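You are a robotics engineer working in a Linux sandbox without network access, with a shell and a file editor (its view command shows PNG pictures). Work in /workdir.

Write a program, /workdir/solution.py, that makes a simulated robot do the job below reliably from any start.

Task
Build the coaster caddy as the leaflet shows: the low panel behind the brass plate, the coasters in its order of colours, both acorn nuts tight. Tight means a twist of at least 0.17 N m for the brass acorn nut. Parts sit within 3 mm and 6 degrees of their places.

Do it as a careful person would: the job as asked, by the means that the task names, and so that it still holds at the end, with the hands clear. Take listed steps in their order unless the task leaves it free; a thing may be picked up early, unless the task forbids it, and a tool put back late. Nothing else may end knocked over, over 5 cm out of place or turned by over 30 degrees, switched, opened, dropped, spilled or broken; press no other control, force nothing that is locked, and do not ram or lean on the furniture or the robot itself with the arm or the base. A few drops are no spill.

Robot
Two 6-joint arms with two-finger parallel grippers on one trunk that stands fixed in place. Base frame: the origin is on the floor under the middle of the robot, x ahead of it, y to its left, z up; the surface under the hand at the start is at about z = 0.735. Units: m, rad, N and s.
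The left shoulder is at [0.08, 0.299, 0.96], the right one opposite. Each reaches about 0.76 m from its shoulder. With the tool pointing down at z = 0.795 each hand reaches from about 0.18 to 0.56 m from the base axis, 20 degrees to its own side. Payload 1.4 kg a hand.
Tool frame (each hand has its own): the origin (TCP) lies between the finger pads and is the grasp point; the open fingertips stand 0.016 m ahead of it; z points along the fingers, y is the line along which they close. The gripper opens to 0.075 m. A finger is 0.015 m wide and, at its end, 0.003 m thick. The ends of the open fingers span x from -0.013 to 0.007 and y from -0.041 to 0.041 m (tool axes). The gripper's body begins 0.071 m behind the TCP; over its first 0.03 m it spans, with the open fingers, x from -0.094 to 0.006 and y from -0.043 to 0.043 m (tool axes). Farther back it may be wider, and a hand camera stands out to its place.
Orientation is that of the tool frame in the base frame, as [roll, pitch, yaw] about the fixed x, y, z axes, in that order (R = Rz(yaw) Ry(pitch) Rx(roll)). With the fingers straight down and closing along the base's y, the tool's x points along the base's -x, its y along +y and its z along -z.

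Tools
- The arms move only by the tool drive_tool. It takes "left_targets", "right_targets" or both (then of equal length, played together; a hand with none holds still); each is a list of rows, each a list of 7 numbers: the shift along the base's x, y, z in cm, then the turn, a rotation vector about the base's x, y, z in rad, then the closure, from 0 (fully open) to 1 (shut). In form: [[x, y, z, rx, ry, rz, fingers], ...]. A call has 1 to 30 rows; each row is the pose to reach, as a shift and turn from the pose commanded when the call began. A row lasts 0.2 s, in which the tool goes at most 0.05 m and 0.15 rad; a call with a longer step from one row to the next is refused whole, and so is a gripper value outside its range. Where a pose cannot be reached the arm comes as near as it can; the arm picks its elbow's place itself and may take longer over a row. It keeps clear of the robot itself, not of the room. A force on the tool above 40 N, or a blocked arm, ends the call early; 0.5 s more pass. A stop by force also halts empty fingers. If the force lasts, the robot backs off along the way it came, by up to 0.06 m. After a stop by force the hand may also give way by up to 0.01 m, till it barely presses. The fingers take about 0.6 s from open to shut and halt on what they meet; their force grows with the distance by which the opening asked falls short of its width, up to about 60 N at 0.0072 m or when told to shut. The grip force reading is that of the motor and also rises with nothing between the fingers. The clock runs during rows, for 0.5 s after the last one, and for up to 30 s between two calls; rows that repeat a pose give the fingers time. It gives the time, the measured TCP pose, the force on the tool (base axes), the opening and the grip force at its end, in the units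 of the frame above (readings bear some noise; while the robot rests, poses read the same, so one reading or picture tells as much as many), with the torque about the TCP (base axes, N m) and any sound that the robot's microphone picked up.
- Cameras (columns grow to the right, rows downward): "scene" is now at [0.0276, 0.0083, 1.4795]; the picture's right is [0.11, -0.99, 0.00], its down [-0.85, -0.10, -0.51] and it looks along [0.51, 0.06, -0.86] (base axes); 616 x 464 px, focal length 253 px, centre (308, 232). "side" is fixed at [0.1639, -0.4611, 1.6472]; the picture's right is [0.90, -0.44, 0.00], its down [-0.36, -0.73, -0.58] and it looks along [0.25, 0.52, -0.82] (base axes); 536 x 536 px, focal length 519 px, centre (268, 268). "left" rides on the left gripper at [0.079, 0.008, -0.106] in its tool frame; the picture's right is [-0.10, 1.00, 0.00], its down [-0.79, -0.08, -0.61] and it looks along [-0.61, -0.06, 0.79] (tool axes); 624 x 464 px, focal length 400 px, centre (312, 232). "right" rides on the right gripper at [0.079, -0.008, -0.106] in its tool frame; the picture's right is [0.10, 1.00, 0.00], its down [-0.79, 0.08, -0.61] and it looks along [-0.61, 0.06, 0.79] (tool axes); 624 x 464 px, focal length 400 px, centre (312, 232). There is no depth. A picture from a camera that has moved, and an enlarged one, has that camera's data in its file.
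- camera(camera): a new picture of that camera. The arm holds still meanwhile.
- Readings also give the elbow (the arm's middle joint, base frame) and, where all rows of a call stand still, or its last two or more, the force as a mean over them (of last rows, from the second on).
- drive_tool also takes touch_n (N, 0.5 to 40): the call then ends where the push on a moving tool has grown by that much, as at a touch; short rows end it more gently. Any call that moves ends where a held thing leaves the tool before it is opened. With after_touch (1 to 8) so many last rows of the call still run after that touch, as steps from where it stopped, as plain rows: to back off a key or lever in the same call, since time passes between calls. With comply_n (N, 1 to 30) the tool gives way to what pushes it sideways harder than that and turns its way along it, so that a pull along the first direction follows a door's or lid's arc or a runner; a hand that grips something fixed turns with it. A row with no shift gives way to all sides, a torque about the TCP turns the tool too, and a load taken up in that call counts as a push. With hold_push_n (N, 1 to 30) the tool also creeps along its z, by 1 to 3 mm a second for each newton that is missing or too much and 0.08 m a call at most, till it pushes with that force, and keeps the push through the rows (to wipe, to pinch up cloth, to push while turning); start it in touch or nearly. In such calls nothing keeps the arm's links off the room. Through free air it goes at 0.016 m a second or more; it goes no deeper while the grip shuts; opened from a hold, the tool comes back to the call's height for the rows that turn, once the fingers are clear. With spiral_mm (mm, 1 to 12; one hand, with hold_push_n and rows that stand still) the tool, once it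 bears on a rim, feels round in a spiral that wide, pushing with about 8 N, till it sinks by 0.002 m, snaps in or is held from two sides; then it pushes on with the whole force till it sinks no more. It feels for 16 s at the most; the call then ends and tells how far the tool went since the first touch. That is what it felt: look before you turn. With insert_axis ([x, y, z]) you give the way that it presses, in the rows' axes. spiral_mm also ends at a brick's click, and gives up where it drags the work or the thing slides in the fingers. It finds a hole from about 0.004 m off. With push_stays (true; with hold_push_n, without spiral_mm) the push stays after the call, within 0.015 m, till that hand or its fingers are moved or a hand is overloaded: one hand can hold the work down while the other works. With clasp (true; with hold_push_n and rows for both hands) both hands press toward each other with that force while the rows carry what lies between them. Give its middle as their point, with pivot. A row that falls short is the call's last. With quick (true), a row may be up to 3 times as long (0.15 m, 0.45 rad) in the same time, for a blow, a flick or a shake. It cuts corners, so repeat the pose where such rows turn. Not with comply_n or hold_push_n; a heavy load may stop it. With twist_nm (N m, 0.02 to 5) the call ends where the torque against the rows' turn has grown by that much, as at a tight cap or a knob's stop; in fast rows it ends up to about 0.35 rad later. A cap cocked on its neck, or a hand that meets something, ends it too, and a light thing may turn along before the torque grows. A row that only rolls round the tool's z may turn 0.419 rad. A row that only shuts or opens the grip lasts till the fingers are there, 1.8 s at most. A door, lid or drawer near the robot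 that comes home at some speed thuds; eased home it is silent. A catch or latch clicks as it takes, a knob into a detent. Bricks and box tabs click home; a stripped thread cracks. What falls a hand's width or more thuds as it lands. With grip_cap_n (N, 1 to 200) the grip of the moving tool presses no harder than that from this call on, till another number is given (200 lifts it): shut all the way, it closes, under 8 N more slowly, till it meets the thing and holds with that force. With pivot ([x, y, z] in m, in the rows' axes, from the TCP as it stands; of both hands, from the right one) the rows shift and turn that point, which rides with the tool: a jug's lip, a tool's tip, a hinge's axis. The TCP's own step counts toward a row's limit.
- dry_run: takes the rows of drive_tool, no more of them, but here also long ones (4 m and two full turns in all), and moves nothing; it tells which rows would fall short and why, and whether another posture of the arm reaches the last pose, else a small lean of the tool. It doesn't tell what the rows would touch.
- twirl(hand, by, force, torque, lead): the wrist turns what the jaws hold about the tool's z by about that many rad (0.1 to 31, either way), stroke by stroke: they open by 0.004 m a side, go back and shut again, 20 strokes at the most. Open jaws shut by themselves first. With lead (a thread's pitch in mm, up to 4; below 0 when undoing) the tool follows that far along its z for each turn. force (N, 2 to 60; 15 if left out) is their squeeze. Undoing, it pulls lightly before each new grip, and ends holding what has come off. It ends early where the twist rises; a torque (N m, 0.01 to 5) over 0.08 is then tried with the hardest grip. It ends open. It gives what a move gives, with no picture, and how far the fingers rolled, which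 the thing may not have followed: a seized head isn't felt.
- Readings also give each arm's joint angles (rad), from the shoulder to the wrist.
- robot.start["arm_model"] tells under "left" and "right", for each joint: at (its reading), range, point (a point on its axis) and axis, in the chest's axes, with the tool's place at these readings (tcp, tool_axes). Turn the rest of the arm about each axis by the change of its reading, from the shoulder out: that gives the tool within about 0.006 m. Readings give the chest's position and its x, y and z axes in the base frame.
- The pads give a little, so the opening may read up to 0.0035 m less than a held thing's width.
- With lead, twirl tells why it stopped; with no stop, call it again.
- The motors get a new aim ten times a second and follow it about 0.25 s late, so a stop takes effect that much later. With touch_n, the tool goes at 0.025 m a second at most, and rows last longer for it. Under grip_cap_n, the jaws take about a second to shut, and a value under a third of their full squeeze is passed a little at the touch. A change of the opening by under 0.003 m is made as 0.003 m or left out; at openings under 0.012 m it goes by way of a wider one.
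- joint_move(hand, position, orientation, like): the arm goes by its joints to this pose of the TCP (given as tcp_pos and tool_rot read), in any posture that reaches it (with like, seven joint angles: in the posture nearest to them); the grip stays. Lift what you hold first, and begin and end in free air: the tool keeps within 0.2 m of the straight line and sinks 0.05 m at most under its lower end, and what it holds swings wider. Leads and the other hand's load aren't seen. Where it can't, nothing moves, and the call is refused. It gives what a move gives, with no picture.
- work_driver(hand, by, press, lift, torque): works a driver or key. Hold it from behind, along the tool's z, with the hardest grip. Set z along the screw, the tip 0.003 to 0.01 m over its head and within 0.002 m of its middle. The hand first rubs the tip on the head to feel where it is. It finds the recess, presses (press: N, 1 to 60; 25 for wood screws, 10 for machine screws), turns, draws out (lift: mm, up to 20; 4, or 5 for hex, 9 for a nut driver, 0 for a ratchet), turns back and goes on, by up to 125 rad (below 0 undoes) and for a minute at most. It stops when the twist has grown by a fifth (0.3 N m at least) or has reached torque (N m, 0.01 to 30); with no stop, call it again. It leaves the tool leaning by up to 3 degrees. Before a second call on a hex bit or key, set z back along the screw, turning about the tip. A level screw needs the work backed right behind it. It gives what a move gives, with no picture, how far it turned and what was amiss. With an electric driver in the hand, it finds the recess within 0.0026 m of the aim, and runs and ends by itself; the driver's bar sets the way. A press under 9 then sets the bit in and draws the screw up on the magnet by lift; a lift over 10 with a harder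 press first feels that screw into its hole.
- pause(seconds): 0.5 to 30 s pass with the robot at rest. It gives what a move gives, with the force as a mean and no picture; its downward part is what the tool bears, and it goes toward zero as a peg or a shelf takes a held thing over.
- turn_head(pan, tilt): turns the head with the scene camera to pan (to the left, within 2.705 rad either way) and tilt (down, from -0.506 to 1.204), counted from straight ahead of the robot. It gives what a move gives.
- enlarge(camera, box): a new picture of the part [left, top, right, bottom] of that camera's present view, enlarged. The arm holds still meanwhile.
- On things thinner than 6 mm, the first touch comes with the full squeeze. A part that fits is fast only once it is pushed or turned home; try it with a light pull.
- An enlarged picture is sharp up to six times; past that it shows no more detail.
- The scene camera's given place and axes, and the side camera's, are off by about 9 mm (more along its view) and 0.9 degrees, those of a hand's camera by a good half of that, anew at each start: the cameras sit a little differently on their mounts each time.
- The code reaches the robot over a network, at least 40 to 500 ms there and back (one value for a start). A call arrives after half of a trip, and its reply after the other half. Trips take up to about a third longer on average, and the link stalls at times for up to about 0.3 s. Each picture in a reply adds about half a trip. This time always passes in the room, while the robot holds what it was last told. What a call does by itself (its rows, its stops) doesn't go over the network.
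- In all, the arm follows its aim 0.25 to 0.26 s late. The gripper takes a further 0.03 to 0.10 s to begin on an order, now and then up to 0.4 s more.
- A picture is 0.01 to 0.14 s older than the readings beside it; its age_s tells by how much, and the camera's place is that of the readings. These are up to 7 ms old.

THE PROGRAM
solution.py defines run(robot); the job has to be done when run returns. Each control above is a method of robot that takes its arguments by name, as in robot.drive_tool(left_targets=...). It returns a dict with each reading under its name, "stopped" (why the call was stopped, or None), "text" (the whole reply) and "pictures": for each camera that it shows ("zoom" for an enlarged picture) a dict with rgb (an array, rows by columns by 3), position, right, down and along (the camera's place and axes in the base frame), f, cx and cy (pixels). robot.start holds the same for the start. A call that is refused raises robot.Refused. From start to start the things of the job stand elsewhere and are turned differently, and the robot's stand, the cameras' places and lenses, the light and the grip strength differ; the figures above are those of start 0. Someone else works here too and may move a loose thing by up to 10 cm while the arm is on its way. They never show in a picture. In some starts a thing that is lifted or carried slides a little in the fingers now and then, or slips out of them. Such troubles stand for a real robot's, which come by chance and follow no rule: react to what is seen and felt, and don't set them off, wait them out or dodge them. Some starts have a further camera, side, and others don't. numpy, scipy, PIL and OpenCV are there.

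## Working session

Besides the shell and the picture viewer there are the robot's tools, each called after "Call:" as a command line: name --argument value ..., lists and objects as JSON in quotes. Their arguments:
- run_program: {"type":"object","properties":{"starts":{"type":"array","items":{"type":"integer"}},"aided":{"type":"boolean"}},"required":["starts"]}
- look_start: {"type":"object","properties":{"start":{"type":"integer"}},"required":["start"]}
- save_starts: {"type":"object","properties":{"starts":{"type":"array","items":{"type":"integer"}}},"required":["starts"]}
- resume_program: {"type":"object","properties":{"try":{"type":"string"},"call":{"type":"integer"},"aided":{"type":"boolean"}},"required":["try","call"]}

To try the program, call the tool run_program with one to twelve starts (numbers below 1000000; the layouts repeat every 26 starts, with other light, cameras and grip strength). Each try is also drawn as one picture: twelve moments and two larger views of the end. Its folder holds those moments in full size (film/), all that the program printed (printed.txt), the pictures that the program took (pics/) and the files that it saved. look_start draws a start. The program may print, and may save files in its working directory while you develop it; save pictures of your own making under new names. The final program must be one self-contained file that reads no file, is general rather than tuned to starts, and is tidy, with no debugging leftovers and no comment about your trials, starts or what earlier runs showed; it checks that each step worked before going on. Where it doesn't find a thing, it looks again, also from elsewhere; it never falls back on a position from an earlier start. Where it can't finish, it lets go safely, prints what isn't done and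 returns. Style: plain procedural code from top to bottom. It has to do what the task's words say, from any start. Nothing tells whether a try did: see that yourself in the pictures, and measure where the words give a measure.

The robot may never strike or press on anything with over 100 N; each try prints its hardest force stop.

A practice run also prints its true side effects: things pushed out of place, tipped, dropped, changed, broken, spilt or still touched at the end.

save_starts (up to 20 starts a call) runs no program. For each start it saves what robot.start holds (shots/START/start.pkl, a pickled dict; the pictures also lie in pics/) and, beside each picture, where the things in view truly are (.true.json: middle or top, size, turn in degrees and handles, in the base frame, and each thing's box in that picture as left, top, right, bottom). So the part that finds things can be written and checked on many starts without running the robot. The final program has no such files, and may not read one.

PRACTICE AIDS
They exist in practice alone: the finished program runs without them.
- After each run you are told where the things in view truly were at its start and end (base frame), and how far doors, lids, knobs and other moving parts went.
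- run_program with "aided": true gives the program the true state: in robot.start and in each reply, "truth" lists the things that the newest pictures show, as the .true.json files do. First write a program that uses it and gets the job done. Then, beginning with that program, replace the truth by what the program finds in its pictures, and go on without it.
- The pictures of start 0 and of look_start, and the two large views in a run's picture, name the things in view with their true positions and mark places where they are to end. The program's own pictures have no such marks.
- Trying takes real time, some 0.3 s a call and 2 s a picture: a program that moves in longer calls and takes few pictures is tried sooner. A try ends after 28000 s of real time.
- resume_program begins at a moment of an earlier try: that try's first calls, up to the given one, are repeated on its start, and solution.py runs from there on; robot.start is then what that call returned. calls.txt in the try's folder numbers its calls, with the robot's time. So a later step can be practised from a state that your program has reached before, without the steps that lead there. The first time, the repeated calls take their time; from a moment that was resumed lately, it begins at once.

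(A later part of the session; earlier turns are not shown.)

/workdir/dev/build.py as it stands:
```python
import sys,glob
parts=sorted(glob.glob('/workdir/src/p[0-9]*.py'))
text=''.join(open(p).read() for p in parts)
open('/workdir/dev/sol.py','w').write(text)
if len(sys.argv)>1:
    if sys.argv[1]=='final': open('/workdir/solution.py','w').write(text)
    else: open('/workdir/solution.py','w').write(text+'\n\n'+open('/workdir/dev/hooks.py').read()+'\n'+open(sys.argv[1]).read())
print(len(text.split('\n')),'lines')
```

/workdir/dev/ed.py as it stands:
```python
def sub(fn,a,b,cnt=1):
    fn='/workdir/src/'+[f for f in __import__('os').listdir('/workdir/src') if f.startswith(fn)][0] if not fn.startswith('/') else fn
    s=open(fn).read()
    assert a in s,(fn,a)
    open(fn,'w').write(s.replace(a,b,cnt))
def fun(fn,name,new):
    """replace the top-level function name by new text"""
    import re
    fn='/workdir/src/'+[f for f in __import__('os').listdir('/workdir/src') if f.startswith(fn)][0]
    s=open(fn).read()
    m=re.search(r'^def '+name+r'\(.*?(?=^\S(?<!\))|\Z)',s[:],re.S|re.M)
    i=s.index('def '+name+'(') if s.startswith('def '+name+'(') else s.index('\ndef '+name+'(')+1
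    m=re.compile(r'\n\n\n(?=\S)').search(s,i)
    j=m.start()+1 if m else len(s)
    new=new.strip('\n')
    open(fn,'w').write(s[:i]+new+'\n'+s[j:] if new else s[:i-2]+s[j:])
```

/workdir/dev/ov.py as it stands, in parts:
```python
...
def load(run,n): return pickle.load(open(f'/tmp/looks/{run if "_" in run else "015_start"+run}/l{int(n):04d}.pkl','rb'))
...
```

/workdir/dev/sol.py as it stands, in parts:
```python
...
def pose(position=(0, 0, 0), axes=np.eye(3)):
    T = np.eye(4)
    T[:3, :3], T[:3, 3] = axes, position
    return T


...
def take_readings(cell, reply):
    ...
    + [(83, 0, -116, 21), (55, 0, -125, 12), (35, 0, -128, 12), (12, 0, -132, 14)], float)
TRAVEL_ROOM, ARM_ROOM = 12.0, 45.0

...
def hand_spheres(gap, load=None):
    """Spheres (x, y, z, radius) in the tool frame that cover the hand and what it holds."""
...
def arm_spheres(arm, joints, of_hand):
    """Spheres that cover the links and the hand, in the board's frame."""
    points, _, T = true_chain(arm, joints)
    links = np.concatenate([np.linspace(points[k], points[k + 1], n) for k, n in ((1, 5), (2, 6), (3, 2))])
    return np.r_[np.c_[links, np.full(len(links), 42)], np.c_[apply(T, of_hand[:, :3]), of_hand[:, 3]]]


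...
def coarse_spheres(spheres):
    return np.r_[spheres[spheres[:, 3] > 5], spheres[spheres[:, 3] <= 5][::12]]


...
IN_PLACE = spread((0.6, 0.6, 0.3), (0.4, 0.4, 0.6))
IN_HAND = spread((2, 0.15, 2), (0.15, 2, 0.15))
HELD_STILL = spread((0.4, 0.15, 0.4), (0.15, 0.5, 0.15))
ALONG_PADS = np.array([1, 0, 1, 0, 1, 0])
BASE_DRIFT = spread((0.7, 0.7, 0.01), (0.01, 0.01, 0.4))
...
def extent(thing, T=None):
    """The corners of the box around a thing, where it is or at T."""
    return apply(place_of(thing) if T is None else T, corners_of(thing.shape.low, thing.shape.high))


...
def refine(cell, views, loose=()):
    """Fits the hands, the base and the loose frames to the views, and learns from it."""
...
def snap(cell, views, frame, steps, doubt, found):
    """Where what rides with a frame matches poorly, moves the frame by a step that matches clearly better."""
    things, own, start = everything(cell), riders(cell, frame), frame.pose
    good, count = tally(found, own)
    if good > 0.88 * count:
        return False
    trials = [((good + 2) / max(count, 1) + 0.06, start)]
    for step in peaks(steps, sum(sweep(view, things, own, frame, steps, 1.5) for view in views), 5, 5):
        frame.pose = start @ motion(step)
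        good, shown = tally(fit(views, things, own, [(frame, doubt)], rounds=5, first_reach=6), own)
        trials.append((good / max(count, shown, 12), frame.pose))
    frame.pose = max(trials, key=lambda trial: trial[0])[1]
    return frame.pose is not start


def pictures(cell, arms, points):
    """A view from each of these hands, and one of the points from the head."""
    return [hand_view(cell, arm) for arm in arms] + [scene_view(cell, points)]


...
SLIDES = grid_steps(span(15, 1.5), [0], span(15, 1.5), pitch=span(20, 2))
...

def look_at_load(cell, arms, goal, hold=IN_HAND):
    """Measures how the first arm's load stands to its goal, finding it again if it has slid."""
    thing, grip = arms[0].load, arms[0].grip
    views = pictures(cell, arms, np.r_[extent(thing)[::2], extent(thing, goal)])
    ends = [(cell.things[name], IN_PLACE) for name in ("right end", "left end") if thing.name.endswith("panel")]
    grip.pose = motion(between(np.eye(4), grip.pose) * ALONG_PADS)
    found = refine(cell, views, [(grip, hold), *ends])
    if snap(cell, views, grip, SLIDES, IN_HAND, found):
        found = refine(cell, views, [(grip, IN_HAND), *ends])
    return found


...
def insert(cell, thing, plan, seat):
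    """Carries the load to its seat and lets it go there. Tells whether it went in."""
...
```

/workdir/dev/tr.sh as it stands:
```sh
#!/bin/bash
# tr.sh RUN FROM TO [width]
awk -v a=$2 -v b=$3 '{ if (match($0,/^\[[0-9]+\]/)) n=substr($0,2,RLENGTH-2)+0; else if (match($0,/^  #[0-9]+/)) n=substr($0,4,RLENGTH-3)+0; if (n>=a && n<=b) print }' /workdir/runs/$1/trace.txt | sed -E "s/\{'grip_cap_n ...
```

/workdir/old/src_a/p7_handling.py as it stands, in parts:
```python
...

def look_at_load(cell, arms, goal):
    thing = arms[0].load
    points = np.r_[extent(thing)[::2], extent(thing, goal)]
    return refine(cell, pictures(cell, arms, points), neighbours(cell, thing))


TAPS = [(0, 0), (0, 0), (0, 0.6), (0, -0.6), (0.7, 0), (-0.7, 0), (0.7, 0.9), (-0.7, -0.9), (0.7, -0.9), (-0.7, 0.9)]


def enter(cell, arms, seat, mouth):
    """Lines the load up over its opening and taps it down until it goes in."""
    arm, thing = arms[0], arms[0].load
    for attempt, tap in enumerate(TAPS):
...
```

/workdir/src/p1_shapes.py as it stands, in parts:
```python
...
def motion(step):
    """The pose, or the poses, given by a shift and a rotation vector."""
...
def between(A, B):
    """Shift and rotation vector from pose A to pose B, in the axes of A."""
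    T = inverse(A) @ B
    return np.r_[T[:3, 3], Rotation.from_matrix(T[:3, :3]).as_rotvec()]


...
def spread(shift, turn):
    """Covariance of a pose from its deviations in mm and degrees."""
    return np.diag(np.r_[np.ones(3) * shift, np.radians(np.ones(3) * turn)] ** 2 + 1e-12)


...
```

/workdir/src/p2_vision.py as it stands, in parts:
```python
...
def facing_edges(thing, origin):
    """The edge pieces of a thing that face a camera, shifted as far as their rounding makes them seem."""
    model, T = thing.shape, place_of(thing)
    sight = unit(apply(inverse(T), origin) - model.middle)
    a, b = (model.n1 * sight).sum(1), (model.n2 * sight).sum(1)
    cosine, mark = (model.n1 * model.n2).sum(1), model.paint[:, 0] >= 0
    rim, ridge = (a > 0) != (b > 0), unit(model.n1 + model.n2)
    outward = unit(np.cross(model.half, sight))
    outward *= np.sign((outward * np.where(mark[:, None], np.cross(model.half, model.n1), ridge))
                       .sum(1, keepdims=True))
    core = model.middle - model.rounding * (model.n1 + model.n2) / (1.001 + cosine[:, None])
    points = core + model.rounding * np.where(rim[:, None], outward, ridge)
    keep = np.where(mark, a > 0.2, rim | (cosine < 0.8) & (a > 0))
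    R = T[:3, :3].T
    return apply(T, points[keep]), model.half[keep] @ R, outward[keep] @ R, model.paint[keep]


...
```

```bash
cd /workdir/runs; grep -l "dry_run" */solution.py | head; grep -h -i "dry_run" 0*/printed.txt 0*/calls.txt | head -5 | cut -c1-400; cat ../dev/a1.py
```

```text
007_start2/solution.py
104 206.1 s dry_run
105 206.6 s dry_run
106 207.1 s dry_run
107 207.6 s dry_run
108 208.0 s dry_run
from sol import *
import pickle,re,glob,copy
np.set_printoptions(precision=2,suppress=True,linewidth=200)
for run in ['015_start0','015_start2','015_start4','015_start17','015_start24','015_start5']:
    D='/workdir/runs/'+run
    L=pickle.load(open(D+'/log.pkl','rb'));T=open(D+'/trace.txt').read()
    hit={int(m.group(1)) for m in re.finditer(r'^  #(\d+) .*other arm;',T,re.M)}
    cell=pickle.load(open(sorted(glob.glob(D+'/state*'))[-1],'rb'))
    rows=[]
    for n,name,kw,r in L:
        if name!='drive_tool' or n<33: continue
        take_readings(cell,r)
        S=[arm_spheres(a,a.joints,hand_spheres(a.gap)) for a in cell.arms];true=room_between(*S)
        B=[copy.copy(a) for a in cell.arms]
        for a in B: a.errors=a.errors*0
        S=[coarse_spheres(arm_spheres(a,a.joints,hand_spheres(a.gap))) for a in B]
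        d=np.linalg.norm(S[0][:,None,:3]-S[1][:,:3],axis=2)-S[0][:,3:]-S[1][:,3];i,j=np.unravel_index(d.argmin(),d.shape)
        rows.append((d.min(),true,n,n in hit,i,j))
    print(run,'hits',[(round(a),round(b),n,i,j) for a,b,n,h,i,j in rows if h][:4])
    print('   least free',[(round(a),round(b),n,i,j) for a,b,n,h,i,j in sorted(rows) if not h][:40:5])
```

```bash
cd /workdir/dev; ./tr.sh 015_start4 745 784 230; export OMP_NUM_THREADS=1; python3 a1.py
```

```text
 #745 t1484.7 r3 F[2.0, 0.2, 1.7] Mz0.19 gap 23.1 56.3 
 #746 t1486.0 r3 F[1.5, -0.3, 1.2] Mz0.27 gap 23.1 56.3 
 #747 t1487.2 r3 F[2.7, -0.2, 0.4] Mz0.27 gap 23.1 56.1 
 #748 t1488.4 r3 F[2.0, 0.0, 1.4] Mz0.38 gap 23.1 56.1 
 #749 t1489.5 r3 F[1.3, -1.0, 0.0] Mz0.39 gap 23.5 55.8 
[749] WRENCH True
 #750 t1490.8 r3 F[-0.2, -0.1, 0.7] Mz0.0 gap 33.3 0.1 
[751] look board:79/0.95 base:17/0.71 right nut:26/0.27 rel [-0.14 0.11 -0.98 0. 0.03 -3.56] base [-11.41 1.7 3.72]
 #752 t1492.8 r5 F[-0.4, 0.4, -0.7] Mz-0.01 gap 33.3 0.0 
[752] -> err [0.95 0.21 0.42 -0. 0.13 -0.08]
[752] TIGHT right nut
[752] PLAN left nut r at [-6. 2. 18.] yaw -20 pitch 35 goal [-18. 95. 153.] 84 cost 0.90 room 7.0 drop 0
 #753 t1497.6 r16 F[0.7, 0.3, 0.3] Mz0.0 gap 33.3 0.1 
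[755] look board:220/0.75 base:0/0.00 left nut:67/0.93 rel base [-11.54 1.71 3.62]
 #756 t1499.6 r3 F[0.2, -0.3, 0.7] Mz-0.03 gap 33.3 0.1 
[756] -> err [-0.58 -0.86 -1.42 0.15 -0.27 0.14]
 #757 t1501.0 r4 F[0.4, 0.5, 0.7] Mz0.01 gap 33.3 0.0 
[757] -> err [-0.99 0.13 0.38 -0.13 -0.25 -0.24]
 #758 t1502.8 r3 F[-0.8, 0.4, 0.4] Mz0.0 gap 23.5 56.7 
 #759 t1505.4 r10 F[0.3, 0.8, -1.0] Mz-0.02 gap 23.5 55.9 
[759] -> err [4.67 -0.44 1.94 0.06 0.39 -0.04]
[759] TAKE left nut True
 #760 t1511.8 l28 F[1.2, 0.9, -0.1] Mz0.01 gap 75.1 0.0 
 #761 t1516.8 r21 F[0.3, 0.2, -1.3] Mz-0.02 gap 23.5 56.1 
 #762 t1521.9 l18 F[0.1, 0.3, 0.0] Mz-0.02 gap 75.1 0.0 
[765] look board:626/0.77 base:222/0.41 left nut:74/0.64 rel [-1.35 -3.25 36.95 -0.22 -0.42 -0.35] base [-11.91 2.18 3.69] grip [0.47 0.02 0.04 -0. -0.43 -0. ]
 #766 t1526.4 r5 F[-1.9, -0.7, -0.6] Mz0.01 gap 23.5 55.8 
[766] -> rel [1.03 0.75 10.36 0.03 -0.03 0.25]
[769] look board:572/0.71 base:197/0.57 left nut:67/0.48 rel [0.96 0.5 9.97 0.25 0.65 0.22] base [-12.13 2.31 3.7 ] grip [0.25 0.02 0.42 -0. 0.28 -0. ]
 #770 t1530.6 r3 F[1.9, 0.5, -0.5] Mz-0.03 gap 23.5 55.8 
[770] -> rel [-0.39 1.06 4.41 0.09 0.17 0.2 ]
 #771 t1532.0 r4 F[-0.3, 1.0, -0.6] Mz0.01 gap 23.5 55.7 
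[771] -> rel [-0.22 -0.23 -0.24 -0.09 -0.11 -0.12]
[771] ENTER True
[774] look board:566/0.71 base:181/0.64 left nut:75/0.27 rel [-0.13 0.1 -0.56 0.04 0.16 -0.19] base [-12.17 2.35 3.73] grip [0.21 0.01 0.27 -0. 0.59 -0. ]
[774] SNAP right grip [-1.87 0.02 1.18 -0. 9.16 -0. ]
[774] look board:567/0.71 base:181/0.64 left nut:71/0.45 rel [-0.49 0.34 -0.97 3.11 8.59 -0.23] base [-12.2 2.35 3.76] grip [-1.99 0.04 1.29 -0.01 9.56 -0. ]
 #775 t1536.8 r3 F[-4.6, -4.3, -11.2] Mz0.1 gap 23.5 55.7 
[775] -> rel [-12.2 10.31 21.22 6.27 11.44 -0.5 ]
[775] INSERT left nut False [-12.2 10.31 21.22 6.27 11.44 -0.5 ]
 #776 t1538.5 r5 F[2.2, -0.2, -8.2] Mz0.08 gap 23.5 56.3 
 #777 t1540.4 l3 F[1.3, -0.8, 0.4] Mz0.01 gap 75.1 0.0 
[780] look board:533/0.68 base:208/0.18 left nut:79/0.28 rel [-10.98 3.24 19.23 1.92 2.66 -2.29] base [-12.78 2.62 3.86] grip [-2.62 0.01 3.61 0. 9.21 -0. ]
[781] LOOK_FOR base False [-12.78 2.62 -0.01 0.01 -0.03 3.86] None
[781] INSERT left nut False [-10.98 3.24 19.23 1.92 2.66 -2.29]
 #782 t1574.2 r24 F[-5.0, 2.0, 8.7] Mz0.05 gap 25.2 55.7 stopped in row 22 (right hand): the force on the tool passed its limit at 52 N (the readings are from after the stop) (forearm on the other arm); the commanded pose is now t
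 #783 t1575.8 pause {'seconds': 1} F[-4.8, 1.2, 7.2] Mz0.01 gap 25.2 56.1 ['stops so far: 1, the hardest at 52 N']
[783] travel failed right [-118.33 23.75 63.68]
 #784 t1580.4 r24 F[-3.6, -3.0, 7.7] Mz0.09 gap 23.5 55.9 stopped in row 19 (right hand): the force on the tool passed its limit at 42 N (the readings are from after the stop); the commanded pose is now the measured one ['stops so
015_start0 hits []
   least free [(25, 24, 409, np.int64(50), np.int64(32)), (27, 27, 419, np.int64(50), np.int64(32)), (28, 27, 444, np.int64(50), np.int64(32)), (29, 28, 448, np.int64(50), np.int64(32)), (30, 29, 453, np.int64(50), np.int64(32)), (32, 30, 459, np.int64(50), np.int64(32)), (45, 58, 170, np.int64(13), np.int64(58)), (54, 66, 179, np.int64(13), np.int64(52))]
015_start2 hits []
   least free [(38, 49, 129, np.int64(16), np.int64(36)), (59, 64, 213, np.int64(52), np.int64(28)), (61, 67, 219, np.int64(52), np.int64(28)), (65, 64, 185, np.int64(58), np.int64(16)), (69, 73, 265, np.int64(12), np.int64(46)), (70, 75, 311, np.int64(13), np.int64(16)), (71, 74, 188, np.int64(52), np.int64(16)), (72, 66, 371, np.int64(46), np.int64(32))]
015_start4 hits [(67, 68, 357, np.int64(12), np.int64(46)), (68, 70, 362, np.int64(12), np.int64(46)), (68, 69, 364, np.int64(12), np.int64(46)), (68, 70, 369, np.int64(12), np.int64(46))]
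   least free [(36, 35, 683, np.int64(50), np.int64(32)), (36, 35, 703, np.int64(50), np.int64(32)), (37, 36, 693, np.int64(50), np.int64(32)), (37, 36, 709, np.int64(50), np.int64(32)), (38, 37, 714, np.int64(50), np.int64(32)), (38, 38, 664, np.int64(50), np.int64(32)), (40, 39, 689, np.int64(50), np.int64(32)), (53, 58, 792, np.int64(52), np.int64(16))]
015_start17 hits []
   least free [(40, 42, 509, np.int64(50), np.int64(32)), (42, 44, 538, np.int64(50), np.int64(32)), (43, 45, 528, np.int64(50), np.int64(32)), (43, 45, 548, np.int64(50), np.int64(32)), (44, 47, 573, np.int64(50), np.int64(32)), (44, 47, 559, np.int64(50), np.int64(32)), (54, 66, 149, np.int64(13), np.int64(24)), (72, 69, 131, np.int64(16), np.int64(36))]
015_start24 hits []
   least free [(48, 59, 138, np.int64(16), np.int64(36)), (63, 80, 132, np.int64(16), np.int64(36)), (66, 76, 59, np.int64(58), np.int64(12)), (69, 71, 52, np.int64(58), np.int64(28)), (73, 89, 65, np.int64(50), np.int64(12)), (78, 97, 335, np.int64(13), np.int64(46)), (84, 98, 112, np.int64(21), np.int64(36)), (89, 108, 341, np.int64(13), np.int64(46))]
015_start5 hits [(56, 53, 445, np.int64(50), np.int64(12)), (32, 25, 562, np.int64(53), np.int64(10)), (32, 25, 563, np.int64(53), np.int64(10)), (32, 25, 564, np.int64(53), np.int64(10))]
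   least free [(33, 26, 561, np.int64(50), np.int64(10)), (60, 61, 261, np.int64(12), np.int64(46)), (63, 63, 311, np.int64(12), np.int64(46)), (64, 64, 192, np.int64(58), np.int64(16)), (64, 64, 314, np.int64(12), np.int64(46)), (66, 66, 250, np.int64(25), np.int64(16)), (68, 66, 254, np.int64(12), np.int64(16)), (71, 71, 300, np.int64(25), np.int64(16))]
```

```bash
cd /workdir/dev; export OMP_NUM_THREADS=1; cat > a2.py <<'E'
from sol import *
import pickle,re,glob,copy
np.set_printoptions(precision=1,suppress=True,linewidth=200)
for run,ns in [('015_start4',[777,782,783,784,786]),('015_start5',[444,445,560,561,562])]:
    D='/workdir/runs/'+run
    L=pickle.load(open(D+'/log.pkl','rb'))
    cell=pickle.load(open(sorted(glob.glob(D+'/state*'))[-1],'rb'))
    for n,name,kw,r in L:
        if n not in ns or 'time' not in r: continue
        take_readings(cell,r)
        S=[coarse_spheres(arm_spheres(a,a.joints,hand_spheres(a.gap))) for a in cell.arms]
        d=np.linalg.norm(S[0][:,None,:3]-S[1][:,:3],axis=2)-S[0][:,3:]-S[1][:,3];i,j=np.unravel_index(d.argmin(),d.shape)
        print(run,n,round(d.min()),i,j,S[0][i],S[1][j],'links',round(d[:,:13].min()),[a.hand.pose[:3,3] for a in cell.arms],[a.joints for a in cell.arms])
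E
python3 a2.py; ./tr.sh 015_start5 436 447 260;  ./tr.sh 015_start5 552 563 260; grep -n "#782" ../runs/015_start4/trace.txt
```

```text
015_start4 777 113 58 16 [-149.9  178.1  346.5    1. ] [-53.2  93.6 313.2  19. ] links 149 [array([-141.6,  224. ,  262.1]), array([-26.5,  76.8, 194.6])] [array([ 0.4, -0.2,  2. ,  0.7,  1.3, -0.2]), array([ 0.5,  0.5,  1.5,  0.5,  1.2, -0.5])]
015_start4 782 60 50 28 [-168.   196.7  247.8    1. ] [-129.2  131.1  225.    19. ] links 61 [array([-149.8,  233.1,  256.8]), array([-65.9,  98.6, 164.4])] [array([ 0.4, -0.2,  2. ,  0.7,  1.3, -0.3]), array([0.9, 0.4, 1.9, 0.1, 2.3, 0.8])]
015_start4 783 59 50 28 [-167.9  196.9  247.7    1. ] [-130.4  130.6  225.1   19. ] links 61 [array([-149.8,  233.2,  256.7]), array([-67.4,  98.2, 164.3])] [array([ 0.4, -0.2,  2. ,  0.7,  1.3, -0.3]), array([0.9, 0.4, 1.9, 0.1, 2.3, 0.8])]
015_start4 784 100 52 16 [-163.9  193.7  280.2    1. ] [-117.5   83.7  270.3   19. ] links 158 [array([-147.5,  232.1,  257.6]), array([-69.6,  97.2, 158.1])] [array([ 0.4, -0.2,  2. ,  0.7,  1.3, -0.3]), array([ 0.6,  0.3,  2.2, -0.4,  1.3, -0.2])]
015_start4 786 101 50 28 [-165.5  195.8  248.5    1. ] [-129.8   82.4  228.5   19. ] links 144 [array([-147.5,  232.3,  257.5]), array([-61.6,  96.2, 166.1])] [array([ 0.4, -0.2,  2. ,  0.7,  1.3, -0.3]), array([ 0.7,  0.3,  2.2, -0.5,  1.7,  0.7])]
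015_start5 444 64 50 15 [-74.   53.7 255.7   1. ] [-106.2   30.8  182.1   19. ] links 78 [array([-40.4,  76.7, 263.8]), array([-114.2,   16.4,   64.6])] [array([ 0.5,  0.5,  1.2,  0.9,  1. , -0.7]), array([ 0.8,  0.4,  2.1, -0. ,  1.8,  0.4])]
015_start5 445 51 50 12 [-74.   53.7 255.8   1. ] [-136.    -9.4  223.    42. ] links 51 [array([-40.4,  76.7, 263.9]), array([-113.5,   13.2,   53.4])] [array([ 0.5,  0.5,  1.2,  0.9,  1. , -0.7]), array([ 0.7,  0.5,  1.9,  0.2,  1.5, -0.3])]
015_start5 560 26 50 10 [-85.8  32.1 258.4   1. ] [-154.6   35.7  258.8   42. ] links 26 [array([-52.1,  55. , 266.5]), array([-109.8,   21.6,   18.3])] [array([ 0.5,  0.5,  1.2,  0.9,  1.1, -0.7]), array([0.8, 0.7, 1.7, 0.5, 2. , 1.3])]
015_start5 561 26 50 10 [-85.8  32.1 258.4   1. ] [-154.6   35.7  259.1   42. ] links 26 [array([-52.1,  55. , 266.5]), array([-109.4,   21.6,   18.7])] [array([ 0.5,  0.5,  1.2,  0.9,  1.1, -0.7]), array([0.8, 0.7, 1.7, 0.5, 2.1, 1.3])]
015_start5 562 25 53 10 [-94.2  64.7 281.2   1. ] [-154.5   36.2  293.1   42. ] links 25 [array([-52.1,  55. , 266.5]), array([-109.7,   22. ,   52.5])] [array([ 0.5,  0.5,  1.2,  0.9,  1.1, -0.7]), array([0.8, 0.7, 1.7, 0.6, 2. , 1.3])]
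 #436 t925.2 r4 F[2.7, 1.7, -0.6] Mz-0.02 gap 23.3 59.8 
[436] -> rel [-1.28 -1.4 32.56 -4.87 11.48 -0.14]
[436] INSERT right nut False [-1.28 -1.4 32.56 -4.87 11.48 -0.14]
 #437 t930.2 r18 F[0.0, 0.2, 0.8] Mz-0.02 gap 23.3 60.3 
 #438 t932.3 r6 F[-0.1, 0.2, 0.6] Mz0.01 gap 23.3 60.2 
[438] -> rel [-65.36 140.31 -145.21 -0.03 0.04 -19.65]
[440] look board:168/0.62 base:107/0.64 right nut:43/0.37 rel [-62.41 141.73 -143.34 0.16 -1.23 -19.33] base [-2.01 0.52 -0.85] grip [-4.06 0.05 1.91 -0.01 11.74 0. ]
 #441 t936.1 r2 F[-1.5, -1.4, 0.0] Mz-0.02 gap 23.3 60.3 
[441] -> rel [-61.7 142.19 -151.29 0.06 -0.34 -19.21]
 #442 t937.5 r3 F[-4.3, -2.3, 7.9] Mz0.0 gap 23.3 60.0 
[442] -> rel [-61.73 141.08 -153.1 -0.07 0.06 -19.18]
 #443 t939.0 r3 F[-0.3, -0.4, 0.3] Mz0.0 gap 31.4 0.0 
 #444 t940.7 r4 F[-0.4, -0.7, -1.7] Mz-0.01 gap 31.4 0.0 
[444] -> err [-0.32 -0.62 0.06 -0.01 0.01 0.01]
[444] PUT_ASIDE True
[444] PLAN right nut r at [-1. -5. 19.] yaw 80 pitch 25 goal [-3. -93. 153.] -41 cost 0.59 room 7.9 drop 0
 #445 t944.7 r17 F[-1.4, -0.6, 1.3] Mz-0.04 gap 34.3 0.2 ['right hand out of reach, approached as far as the arm can: row 10 (row 10: the arm would meet the other arm; short by 0.001 m and 0.07 rad)']
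[445] travel failed right [-108.82 15.4 49.59]
[445] TAKE right nut False
 #446 t950.7 l25 F[0.4, 0.5, 1.7] Mz0.0 gap 74.7 0.0 
 #447 t957.9 r30 F[-1.5, 0.8, -1.4] Mz0.01 gap 34.3 0.2 
[552] look board:333/0.89 base:127/0.46 right nut:66/0.29 rel [-0.71 0.1 -0.57 -0.73 0.49 0.06] base [-11.6 -16.26 -2.3 ] grip [0.71 0. 0.74 -0. 0.52 0. ]
[552] SNAP right grip [-2.45 0.01 4.19 0.01 18.29 -0. ]
[552] look board:333/0.89 base:127/0.47 right nut:78/0.53 rel [0.1 1.5 -2.94 14.57 -8.31 0.05] base [-11.6 -16.25 -2.3 ] grip [-2.42 0.02 4.21 0.01 18.16 -0.01]
 #553 t1211.5 r3 F[-0.7, -0.9, -2.0] Mz0.0 gap 23.9 60.4 
[553] -> rel [-1.69 1.24 32.27 14.74 -8.01 0.2 ]
[553] INSERT right nut False [-1.69 1.24 32.27 14.74 -8.01 0.2 ]
 #554 t1219.4 r30 F[-0.9, -1.4, -0.1] Mz0.03 gap 23.9 59.8 
 #555 t1221.3 r5 F[-0.7, -1.9, 0.7] Mz0.0 gap 23.9 59.8 
 #556 t1223.4 r6 F[-0.7, 0.3, -0.3] Mz-0.02 gap 23.9 59.8 
[556] -> rel [134.82 -85.06 -142.73 -0.02 -0.28 -67.9 ]
[558] look board:98/0.62 base:89/0.40 right nut:40/0.40 rel [131.7 -84.45 -142.45 -0.59 1.01 -68.37] base [-13.48 -14.49 -1.85] grip [-2.85 -0.01 4.52 0. 16.82 -0. ]
[558] SNAP right grip [0.87 -0.01 -1.19 0.01 5.27 -0. ]
[558] look board:98/0.66 base:87/0.46 right nut:43/0.65 rel [133.35 -84.36 -139.39 -6.36 13.06 -68.11] base [-13.98 -13.66 -1.77] grip [0.83 -0. -0.91 0. 4.2 -0. ]
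 #559 t1228.1 r5 F[-1.1, -0.8, 0.2] Mz0.02 gap 23.9 60.3 
[559] -> rel [131.52 -84.79 -147.93 -0.63 0.35 -68.47]
 #560 t1229.8 r4 F[0.1, -0.4, 5.7] Mz0.01 gap 23.9 60.1 
[560] -> rel [131.59 -84.33 -152.06 0.01 -0.08 -67.98]
 #561 t1231.3 r3 F[-0.9, -0.5, 0.9] Mz0.01 gap 31.9 0.1 
 #562 t1232.8 r4 F[-0.3, 0.9, -1.0] Mz-0.02 gap 31.9 0.1 ['right hand out of reach, approached as far as the arm can: row 3 (row 3: the arm would meet the other arm; short by 0.004 m and 0.0 rad)']
[562] -> False err [5.92 0. 10.85 0.1 0.12 0.02]
[562] PUT_ASIDE True
[562] PLAN right nut r at [-5. 2. 19.] yaw -20 pitch 25 goal [-17. -107. 153.] 58 cost 0.57 room 7.9 drop 0
 #563 t1235.2 l27 F[-0.6, 0.8, 0.3] Mz0.0 gap 74.7 0.0 ['left hand out of reach, approached as far as the arm can: row 2 (row 2: the arm would meet the other arm; short by 0.008 m and 0.017 rad)']
[563] travel failed right [-109.46 15.54 50.16]
[563] TAKE right nut False
937:  #782 t1574.2 r24  F[-5.0, 2.0, 8.7] Mz0.05 gap 25.2 55.7 stopped in row 22 (right hand): the force on the tool passed its limit at 52 N (the readings are from after the stop) (forearm on the other arm); the commanded pose is now the measured one ['the right forearm leant on something, up to 16 N', 'stops so far: 1, the hardest at 52 N', 'stopped in row 22 (right hand): the force on the tool passed its limit at 52 N (the readings are from after the stop) (forearm on the other arm); the commanded pose is now the measured one']
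```

```bash
cd /workdir/runs; for r in 015_*; do echo $r $(tail -1 $r/trace.txt) $(grep -o ' t[0-9.]* ' $r/trace.txt | tail -1) $(stat -c %y $r/start.pkl $r/log.pkl | cut -c12-19); done; for r in 01[0-4]_*; do echo $r $(tail -1 $r/trace.txt 2>/dev/null| cut -c1-150) $(grep -o ' t[0-9.]* ' $r/trace.txt 2>/dev/null| tail -1); done; nproc; free -g | head -2
```

```text
015_start0 [513] real 3095 {'drive_tool': (313, 2506), 'turn_head': (1, 2), 'camera': (133, 214), 'enlarge': (66, 112)} cpu 236 t1253.3 13:06:01 13:57:36
015_start17 [613] real 3094 {'drive_tool': (384, 2545), 'turn_head': (1, 2), 'camera': (139, 174), 'enlarge': (89, 108)} cpu 249 t1199.9 13:06:03 13:57:37
015_start2 [426] real 2281 {'drive_tool': (240, 1627), 'turn_head': (1, 2), 'camera': (118, 247), 'enlarge': (67, 157)} cpu 221 t1014.3 13:06:01 13:44:01
015_start24 [403] real 1789 {'drive_tool': (241, 1359), 'turn_head': (1, 2), 'camera': (91, 123), 'enlarge': (70, 94)} cpu 185 t768.9 13:06:01 13:35:49
015_start4 [804] real 3950 {'drive_tool': (452, 3003), 'turn_head': (1, 2), 'camera': (197, 243), 'enlarge': (111, 148), 'pause': (43, 125)} cpu 403 t1651.9 13:06:36 14:12:25
015_start5 [576] real 2847 {'drive_tool': (329, 2028), 'turn_head': (1, 2), 'camera': (152, 288), 'enlarge': (94, 194)} cpu 310 t1257.0 13:06:33 13:54:00
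010_start0 [347] real 1232 {'drive_tool': (195, 914), 'turn_head': (1, 2), 'camera': (100, 144), 'enlarge': (51, 70)} cpu 105 t681.9
010_start24 [210] real 759 {'drive_tool': (126, 585), 'turn_head': (1, 2), 'camera': (52, 70), 'enlarge': (31, 34)} cpu 68 t384.6
011_start0 [353] real 26 {'drive_tool': (3, 19), 'enlarge': (2, 2), 'camera': (1, 1)} cpu 4 t701.1
012_start0 [386] real 154 {'drive_tool': (17, 95), 'enlarge': (10, 17), 'camera': (12, 26)} cpu 16 t753.5
013_start0 [484] real 546 {'drive_tool': (56, 482), 'camera': (28, 35), 'enlarge': (14, 17)} cpu 14 t995.1
014_start0 [543] real 314 {'drive_tool': (41, 279), 'camera': (12, 20), 'enlarge': (6, 10)} cpu 7 t1111.0
2
               total        used        free      shared  buff/cache   available
Mem:               3           0           2           0           0           3
```

```bash
cd /workdir/runs; for r in 015_*; do echo == $r; awk '/PLAN .* end /{p=$0} /ENTER True/{if(p!=""){print substr(p,1,90); n=9; p=""}} /PLAN .*(panel|coaster|handle|nut)/{p=""} n>0{ if ($0~/-> /) print "   ",substr($0,1,80), f; if ($0~/ F\[/){match($0,/F\[[^]]*\]/); f=substr($0,RSTART,RLENGTH)}; n--} /-> /{last=$0} /ENTER True/ && n==8 {print "  e ",last}' $r/trace.txt | sed -E 's/  +/ /g; s/\[ /[/g'; done
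```

```text
== 015_start0
[38] PLAN right end r at [0. 0. 105.] yaw -0 pitch 45 goal [0. -93. 10.] 0 cost 0.5
 e [63] -> rel [-0.93 -0.11 140.44 -0.11 0.33 0.05]
 [64] -> rel [-1.15 0.09 114.54 -0.03 0.34 0.07] F[-0.3, -0.4, -1.3]
 [65] -> rel [-0.91 0.28 78.8 0.14 0.06 0.11] F[1.1, 0.5, -1.4]
 [66] -> rel [-0.13 0.34 47.02 0.06 0.05 0.06] F[-0.4, 0.7, -0.3]
 [67] -> rel [-0.25 0.67 17.87 0.1 0.1 0.16] F[-0.2, -0.2, -0.2]
[92] PLAN left end l at [0. 0. 105.] yaw 180 pitch 30 goal [0. 93. 10.] -180 cost 0.5
 e [112] -> rel [0.19 0.19 142.23 0.19 0.05 -0.08]
 [113] -> rel [-15.93 0.89 125.01 0.33 3.56 0.1 ] F[-0.7, -0.3, 8.1]
 [114] -> rel [2.59 -0.25 124.23 -0.19 -0.93 0.14] F[-0.9, 0.0, -0.5]
 [118] -> rel [2.57 -0.13 115.59 0.04 -0.47 -0.06] F[1.3, 0.5, -1.3]
== 015_start17
[36] PLAN right end r at [0. 0. 105.] yaw -0 pitch 45 goal [-0. -93. 10.] 0 cost 0.5
 e [54] -> rel [-0.47 0.37 140.56 0.05 0.22 0.3 ]
 [55] -> rel [-0.17 0.53 116.68 -0.12 0.39 0.31] F[1.2, -0.1, -0.2]
 [56] -> rel [-0.66 -0.03 78.72 0.15 -0.11 0.04] F[-2.7, -2.0, -2.0]
 [57] -> rel [0.46 0.09 44.97 0.1 -0.17 -0.02] F[-0.2, -0.7, 0.0]
 [58] -> rel [-0.87 0.43 18.43 -0.18 -0.01 -0.17] F[0.6, 0.2, 0.1]
[86] PLAN left end l at [0. 0. 105.] yaw 180 pitch 45 goal [-0. 93. 10.] 180 cost 0.76
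 e [105] -> rel [-0.18 0.31 142.01 0.17 0.11 0.05]
 [106] -> rel [-14.95 0.88 127.95 0.07 3.09 0.26] F[0.2, -0.3, 2.4]
 [107] -> rel [5.9 1.19 125.31 0.18 -1.32 -0.1 ] F[-0.7, -0.1, -2.2]
 [111] -> rel [1.7 0.59 114.59 0.45 0.15 -0.17] F[0.1, 0.0, -0.1]
== 015_start2
[37] PLAN right end r at [0. 0. 105.] yaw -0 pitch 40 goal [-0. -93. 10.] -0 cost 0.
 e [55] -> rel [0.05 0.12 140.61 -0.03 -0.04 -0.1 ]
 [56] -> rel [0.38 -0.14 115.52 0.07 -0.16 -0.09] F[0.6, 0.5, 0.2]
 [57] -> rel [0.06 -0.05 80.57 -0.03 0.06 0.12] F[-0.9, -0.1, -0.6]
 [58] -> rel [-0.39 -0.5 43.72 -0.12 0.17 0.09] F[-3.7, -1.1, -0.8]
 [59] -> rel [0.24 0.42 19.27 -0.2 -0.06 -0.01] F[-0.2, 1.1, 0.0]
[84] PLAN left end l at [0. 0. 105.] yaw 180 pitch 45 goal [0. 93. 10.] 180 cost 0.69
 e [103] -> rel [-0.31 0.29 142.37 0.14 0.24 -0.14]
 [104] -> rel [-15.77 2.02 127.31 0.37 3.25 0.4 ] F[-0.7, 0.9, 1.7]
 [105] -> rel [5.9 0.57 125.44 0.02 -1.25 -0.47] F[-0.1, 1.1, -1.3]
 [109] -> rel [2.78 -0.2 114.61 -0.08 -0.64 -0.06] F[0.1, 0.7, -0.8]
== 015_start24
[37] PLAN right end r at [0. 0. 105.] yaw -0 pitch 35 goal [-0. -93. 10.] 0 cost 0.5
 e [57] -> rel [-0.19 0.01 141.52 0.06 0.13 -0.15]
 [58] -> rel [0.49 0.33 116.44 0.07 -0.14 -0.14] F[0.1, 0.6, -1.3]
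 [59] -> rel [0.17 0.59 80.09 -0.01 -0.05 0.04] F[-0.5, 0.1, -0.2]
 [60] -> rel [-0.02 0.07 45.3 0.01 -0.17 0.03] F[0.2, 0.0, -0.6]
 [61] -> rel [0.2 -0.28 17.18 -0.05 -0.01 -0.02] F[1.8, 0.1, -0.8]
[87] PLAN left end l at [0. 0. 105.] yaw 180 pitch 55 goal [0. 93. 10.] -180 cost 1.0
 e [108] -> rel [-0.82 -0.35 141.05 0.06 0.09 0.19]
 [109] -> rel [-0.89 0.06 115.89 0.18 0.31 -0.04] F[-0.2, 0.1, -0.7]
 [110] -> rel [-0.41 -0.5 81.67 -0.02 0.11 0.2 ] F[-0.1, 0.3, 0.6]
 [111] -> rel [-0.41 -0.18 46.01 -0.11 -0.01 0.18] F[0.3, 0.2, -0.4]
 [112] -> rel [-0.93 0.5 18.98 0.19 0.29 -0.08] F[1.1, 1.0, 0.4]
== 015_start4
[38] PLAN right end r at [0. 0. 105.] yaw -0 pitch 35 goal [-0. -93. 10.] -0 cost 0.
 e [56] -> rel [-0.53 -1.19 141.45 -0.07 0.01 -0.21]
 [57] -> rel [12.25 1.08 124.02 0.21 -2.58 -0.18] F[-1.2, -0.2, 2.9]
 [58] -> rel [-2.02 -0.35 124.46 -0.09 0.52 -0.06] F[-0.6, -0.1, -2.0]
 [62] -> rel [-2.53 0. 114.92 0. 0.62 0.08] F[1.3, 0.2, -0.1]
[103] PLAN left end l at [0. 0. 105.] yaw 180 pitch 50 goal [0. 93. 10.] 180 cost 0.8
 e [122] -> rel [0.68 0.35 139.91 0.13 -0.02 0.02]
 [123] -> rel [-14.75 2.42 129.46 0.78 3.17 0.99] F[0.3, 1.5, 5.6]
 [124] -> rel [-1.64 1.25 130.7 0.18 0.07 0.33] F[0.5, 1.4, 0.9]
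 [128] -> rel [-11.93 1.83 128.83 0.56 2.58 0.81] F[0.0, 2.5, 8.0]
[157] PLAN left end l at [0. 0. 105.] yaw 180 pitch 40 goal [-17. 99. 10.] -175 cost
 e [176] -> rel [-0.75 -0.18 135.8 -0.03 -0.05 0.12]
 [177] -> rel [-14.05 1.74 124.99 0.45 2.93 0.44] F[0.3, -0.3, 5.2]
 [178] -> rel [4.06 0.64 124.35 -0.02 -0.99 -0.27] F[0.2, 2.4, -1.7]
 [182] -> rel [2.65 -1.05 113.96 -0.3 -0.41 -0.16] F[1.4, -1.4, -0.4]
== 015_start5
[37] PLAN right end r at [0. 0. 105.] yaw -0 pitch 40 goal [-0. -93. 10.] -0 cost 0.
 e [55] -> rel [1.01 0.05 141.68 0.01 -0.12 -0.15]
 [56] -> rel [15.03 2.1 126.81 0.24 -3.02 -0.42] F[1.0, -0.1, 4.3]
 [57] -> rel [-4.31 0.5 124.1 0.05 0.93 0.4 ] F[1.5, 0.8, -0.8]
 [61] -> rel [-2.58 1.02 114.87 0.24 0.28 0.04] F[-2.4, -2.2, -2.2]
[90] PLAN left end l at [0. 0. 105.] yaw 180 pitch 50 goal [-0. 93. 10.] 180 cost 0.75
 e [116] -> rel [1.17 -0.19 141.37 -0.11 -0.29 -0.01]
 [117] -> rel [-16.68 1.36 130.3 0.39 3.81 1.01] F[-0.3, 0.6, 5.2]
 [118] -> rel [6.33 0.17 126.4 0.09 -1.51 -0.34] F[1.9, 0.2, -0.4]
 [122] -> rel [10.65 -0.42 108.64 -0.4 -2.09 -0.33] F[2.5, -1.6, -0.2]
```

```bash
cd /workdir/dev; ./tr.sh 015_start0 104 126 200 | grep -v "^ #"; echo;  ./tr.sh 015_start17 101 118 200| grep -v "^ #"; echo; ./tr.sh 015_start5 112 132 200| grep -v "^ #"
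```

```text
[106] look board:319/0.92 base:157/0.90 left end:211/0.69 rel [0.87 -0.88 167.42 -0.91 -0.06 -0.33] base [0.25 0.13 0.03] grip [-0.95 0.04 -0.99 -0.35 -0.11 0.17]
[107] -> rel [0.62 -0.53 154.26 -0.31 -0.06 0.19]
[110] look board:312/0.92 base:149/0.90 left end:219/0.71 rel [0.56 -0.48 153.92 -0.28 -0.23 0.18] base [0.23 0.09 0.03] grip [-1.12 0.05 -0.86 -0.34 0.01 0.16]
[111] -> rel [0.35 0.77 149.55 0.24 -0.26 0.11]
[112] -> rel [0.19 0.19 142.23 0.19 0.05 -0.08]
[112] ENTER True
[113] -> rel [-15.93 0.89 125.01 0.33 3.56 0.1 ]
[114] -> rel [2.59 -0.25 124.23 -0.19 -0.93 0.14]
[117] look board:310/0.91 base:160/0.91 left end:227/0.75 rel [0.73 0.41 126.08 0.24 0. 0.03] base [0.19 0.09 0.05] grip [-1.39 0.15 -2.48 0.14 -0.77 0.13]
[118] -> rel [2.57 -0.13 115.59 0.04 -0.47 -0.06]
[119] -> rel [2.99 0.13 79.78 -0.18 -0.68 -0.06]
[120] -> rel [1.8 -0.81 44.02 -0.12 -0.37 0.04]
[121] -> rel [0.86 -0.45 17.85 0.05 0.08 -0. ]
[124] look board:269/0.91 base:310/0.92 left end:185/0.59 rel [-0.87 -0.6 17.8 -0.02 0.57 -0.12] base [-0.27 0. 0.16] grip [-1.47 0.19 -2.53 0.03 -1.29 0.08]
[125] -> rel [0.37 -0.52 1.32 -0.18 -0.01 -0.08]

[103] look board:240/0.87 base:122/0.88 left end:197/0.60 rel [0.05 -1.65 153.28 -0.34 0.01 0.45] base [0.01 -0.03 -0.1 ] grip [0.15 -0.17 -1.56 -0.28 0.17 -0.11]
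[104] -> rel [-0.04 0.02 149.78 0.02 -0.11 -0.06]
[105] -> rel [-0.18 0.31 142.01 0.17 0.11 0.05]
[105] ENTER True
[106] -> rel [-14.95 0.88 127.95 0.07 3.09 0.26]
[107] -> rel [5.9 1.19 125.31 0.18 -1.32 -0.1 ]
[110] look board:275/0.88 base:108/0.88 left end:212/0.70 rel [0.47 0.31 125.92 0.36 1.34 0.11] base [-0.04 -0.1 -0.06] grip [-0.48 -0.18 -2.24 -0.12 -2.47 -0.28]
[111] -> rel [1.7 0.59 114.59 0.45 0.15 -0.17]
[112] -> rel [2.41 0.59 79.25 -0.06 -0.72 -0.32]
[113] -> rel [1.21 -0.4 44.59 -0.32 -0.37 -0.07]
[114] -> rel [0.84 0.75 18. 0.12 -0.12 0.11]
[117] look board:243/0.93 base:188/0.90 left end:173/0.61 rel [-0.87 0.24 18.18 0.01 0.56 -0.1 ] base [-0.37 -0.11 0.06] grip [-0.53 -0.22 -1.94 -0.12 -3.22 -0.2 ]
[118] -> rel [-0.35 -0.6 2.04 -0.01 0.21 -0.03]

[113] look board:254/0.89 base:94/0.95 left end:142/0.71 rel [-4.98 2.15 146.72 0.5 1.11 0.14] base [-0.14 -0.64 -0.29] grip [-1.92 0.15 -0.57 -0.01 0.11 0.17]
[114] -> rel [-1.85 -0.41 151.8 0.18 0.39 -0.01]
[115] -> rel [1.4 0.44 150. -0. -0.4 0.04]
[116] -> rel [1.17 -0.19 141.37 -0.11 -0.29 -0.01]
[116] ENTER True
[117] -> rel [-16.68 1.36 130.3 0.39 3.81 1.01]
[118] -> rel [6.33 0.17 126.4 0.09 -1.51 -0.34]
[121] look board:266/0.88 base:102/0.30 left end:162/0.64 rel [8.83 0.5 127.78 -0.04 -3.3 -0.29] base [0.88 1.26 -0.13] grip [-3.27 0.11 -0.67 -0.05 1.93 0.15]
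[122] -> rel [10.65 -0.42 108.64 -0.4 -2.09 -0.33]
[123] -> rel [8.38 -2.41 78.37 -0.8 -1.8 -0.49]
[124] -> rel [-0.73 -3.22 44.2 -0.63 0.08 0.13]
[125] -> rel [-2.32 -1.92 18.4 -0.36 0.47 0.2 ]
[128] look board:185/0.94 base:101/0.83 left end:146/0.68 rel [-1.05 -0.5 18.1 -0.37 -0.12 0.5 ] base [0.18 2.99 -0.51] grip [-3.31 0.11 -0.61 0.05 2.39 0.07]
[129] -> rel [-2.42 0.9 3.77 0.44 0.53 0.05]
[130] -> rel [-1.73 0.27 1.61 0.12 0.55 0.3 ]
[131] -> rel [-1.2 1.33 1.08 0.44 0.3 -0.06]
```

```bash
cd /workdir/dev; cat > /tmp/edit1.py <<'E'
import sys; sys.path.insert(0,'/workdir/dev')
from ed import *
sub('p2','keep = np.where(mark, a > 0.2, rim | (cosine < 0.8) & (a > 0))','keep = np.where(mark, a > 0.2, np.where(cosine < 0.8, np.maximum(a, b) > 0.12, rim))')
sub('p5','''IN_HAND = spread((2, 0.15, 2), (0.15, 2, 0.15))
HELD_STILL = spread((0.4, 0.15, 0.4), (0.15, 0.5, 0.15))
''','''IN_HAND = spread((0.8, 0.15, 0.8), (0.15, 0.8, 0.15))
AFTER_SLIDE = spread((2, 0.15, 2), (0.15, 2, 0.15))
''')
sub('p5','trials = [((good + 2) / max(count, 1) + 0.06, start)]','trials = [((good + 8) / max(count, 1) + 0.04, start)]')
sub('p4','TRAVEL_ROOM, ARM_ROOM = 12.0, 45.0','TRAVEL_ROOM, ARM_ROOM = 12.0, 70.0')
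fun('p7','look_at_load','''
def look_at_load(cell, arms, goal):
    """Measures how the first arm's load stands to its goal, finding it again if it has slid."""
    thing, grip = arms[0].load, arms[0].grip
    views = pictures(cell, arms, np.r_[extent(thing)[::2], extent(thing, goal)])
    ends = [(cell.things[name], IN_PLACE) for name in ("right end", "left end") if thing.name.endswith("panel")]
    grip.pose = motion(between(np.eye(4), grip.pose) * ALONG_PADS)
    found = refine(cell, views, [(grip, IN_HAND), *ends])
    if snap(cell, views, grip, SLIDES, AFTER_SLIDE, found):
        found = refine(cell, views, [(grip, IN_HAND), *ends])
    return found
''')
E
python3 /tmp/edit1.py; python3 build.py; cat c3.py; cat t11.py
```

```text
1749 lines
import importlib,sys
m=importlib.import_module(sys.argv[1]);globals().update(vars(m))
import pickle,glob,sys,collections
g=collections.defaultdict(list)
for run in ['015_start0','015_start2','015_start4','015_start17','015_start24','015_start5']:
    for fn in sorted(glob.glob(f'/tmp/looks/{run}/l0*.pkl'))[::3]:
        if run=='015_start4' and fn[-8:-4]>'0770': continue
        cell,views,loose,thing,seat=pickle.load(open(fn,'rb'))
        f=refine(cell,views,loose)
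        for t in cell.things.values():
            st='held' if t.parent and 'grip' in t.parent.name else 'loose' if any(t is x for x,_ in loose) else 'rest'
            if f.count[t.name]>5: g[t.name.split()[-1],st].append((f.count[t.name],f.share[t.name]))
for k in sorted(g):
    v=np.array(g[k]);print(k,len(v),'n %.0f good %.0f share %.2f p10 %.2f'%(v[:,0].mean(),(v[:,0]*v[:,1]).mean(),v[:,1].mean(),np.percentile(v[:,1],10)))
from sol import *
import pickle,glob,sys,time
np.set_printoptions(precision=1,suppress=True,linewidth=200)
def deg(d): return np.asarray(d)*np.repeat([1,180/np.pi],3)
rng=np.random.default_rng(1)
def go(fn,kick):
    cell,views,loose,thing,seat=pickle.load(open(fn,'rb'))
    arm=next((a for a in cell.arms if a.load),None)
    if arm: frame,steps,doubt,name=arm.grip,SLIDES,IN_HAND,arm.load.name
    elif loose[0][0].parent is None: frame=loose[0][0];steps,doubt=leeway(frame);name=frame.name
    else: return None
    frame.pose=frame.pose@motion(kick[0 if arm else 1])
    f=refine(cell,views,[(frame,doubt)]);sn=snap(cell,views,frame,steps,doubt,f)
    if sn: f=refine(cell,views,[(frame,doubt)])
    return frame.pose,f.share[name],sn,name,bool(arm),len(views)
for fn in sorted(glob.glob(f'/tmp/looks/{sys.argv[1]}/l0*.pkl')):
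    a=go(fn,np.zeros((2,6)))
    if a is None: continue
    kick=[np.r_[rng.normal(0,4),0,rng.normal(0,4),0,rng.normal(0,.1),0],np.r_[rng.normal(0,4,2),0,0,0,rng.normal(0,.03)]]
    b=go(fn,kick)
    if a[2] or apart(a[0],b[0])>1: print(fn[-8:-4],a[3][:16].ljust(16),a[4:],'FALSE' if a[2] else '',f'{a[1]:.2f}','kick',deg(kick[1-a[4]])[[0,1,2,4,5]],int(b[2]),f'{b[1]:.2f}',deg(between(a[0],b[0])))
```

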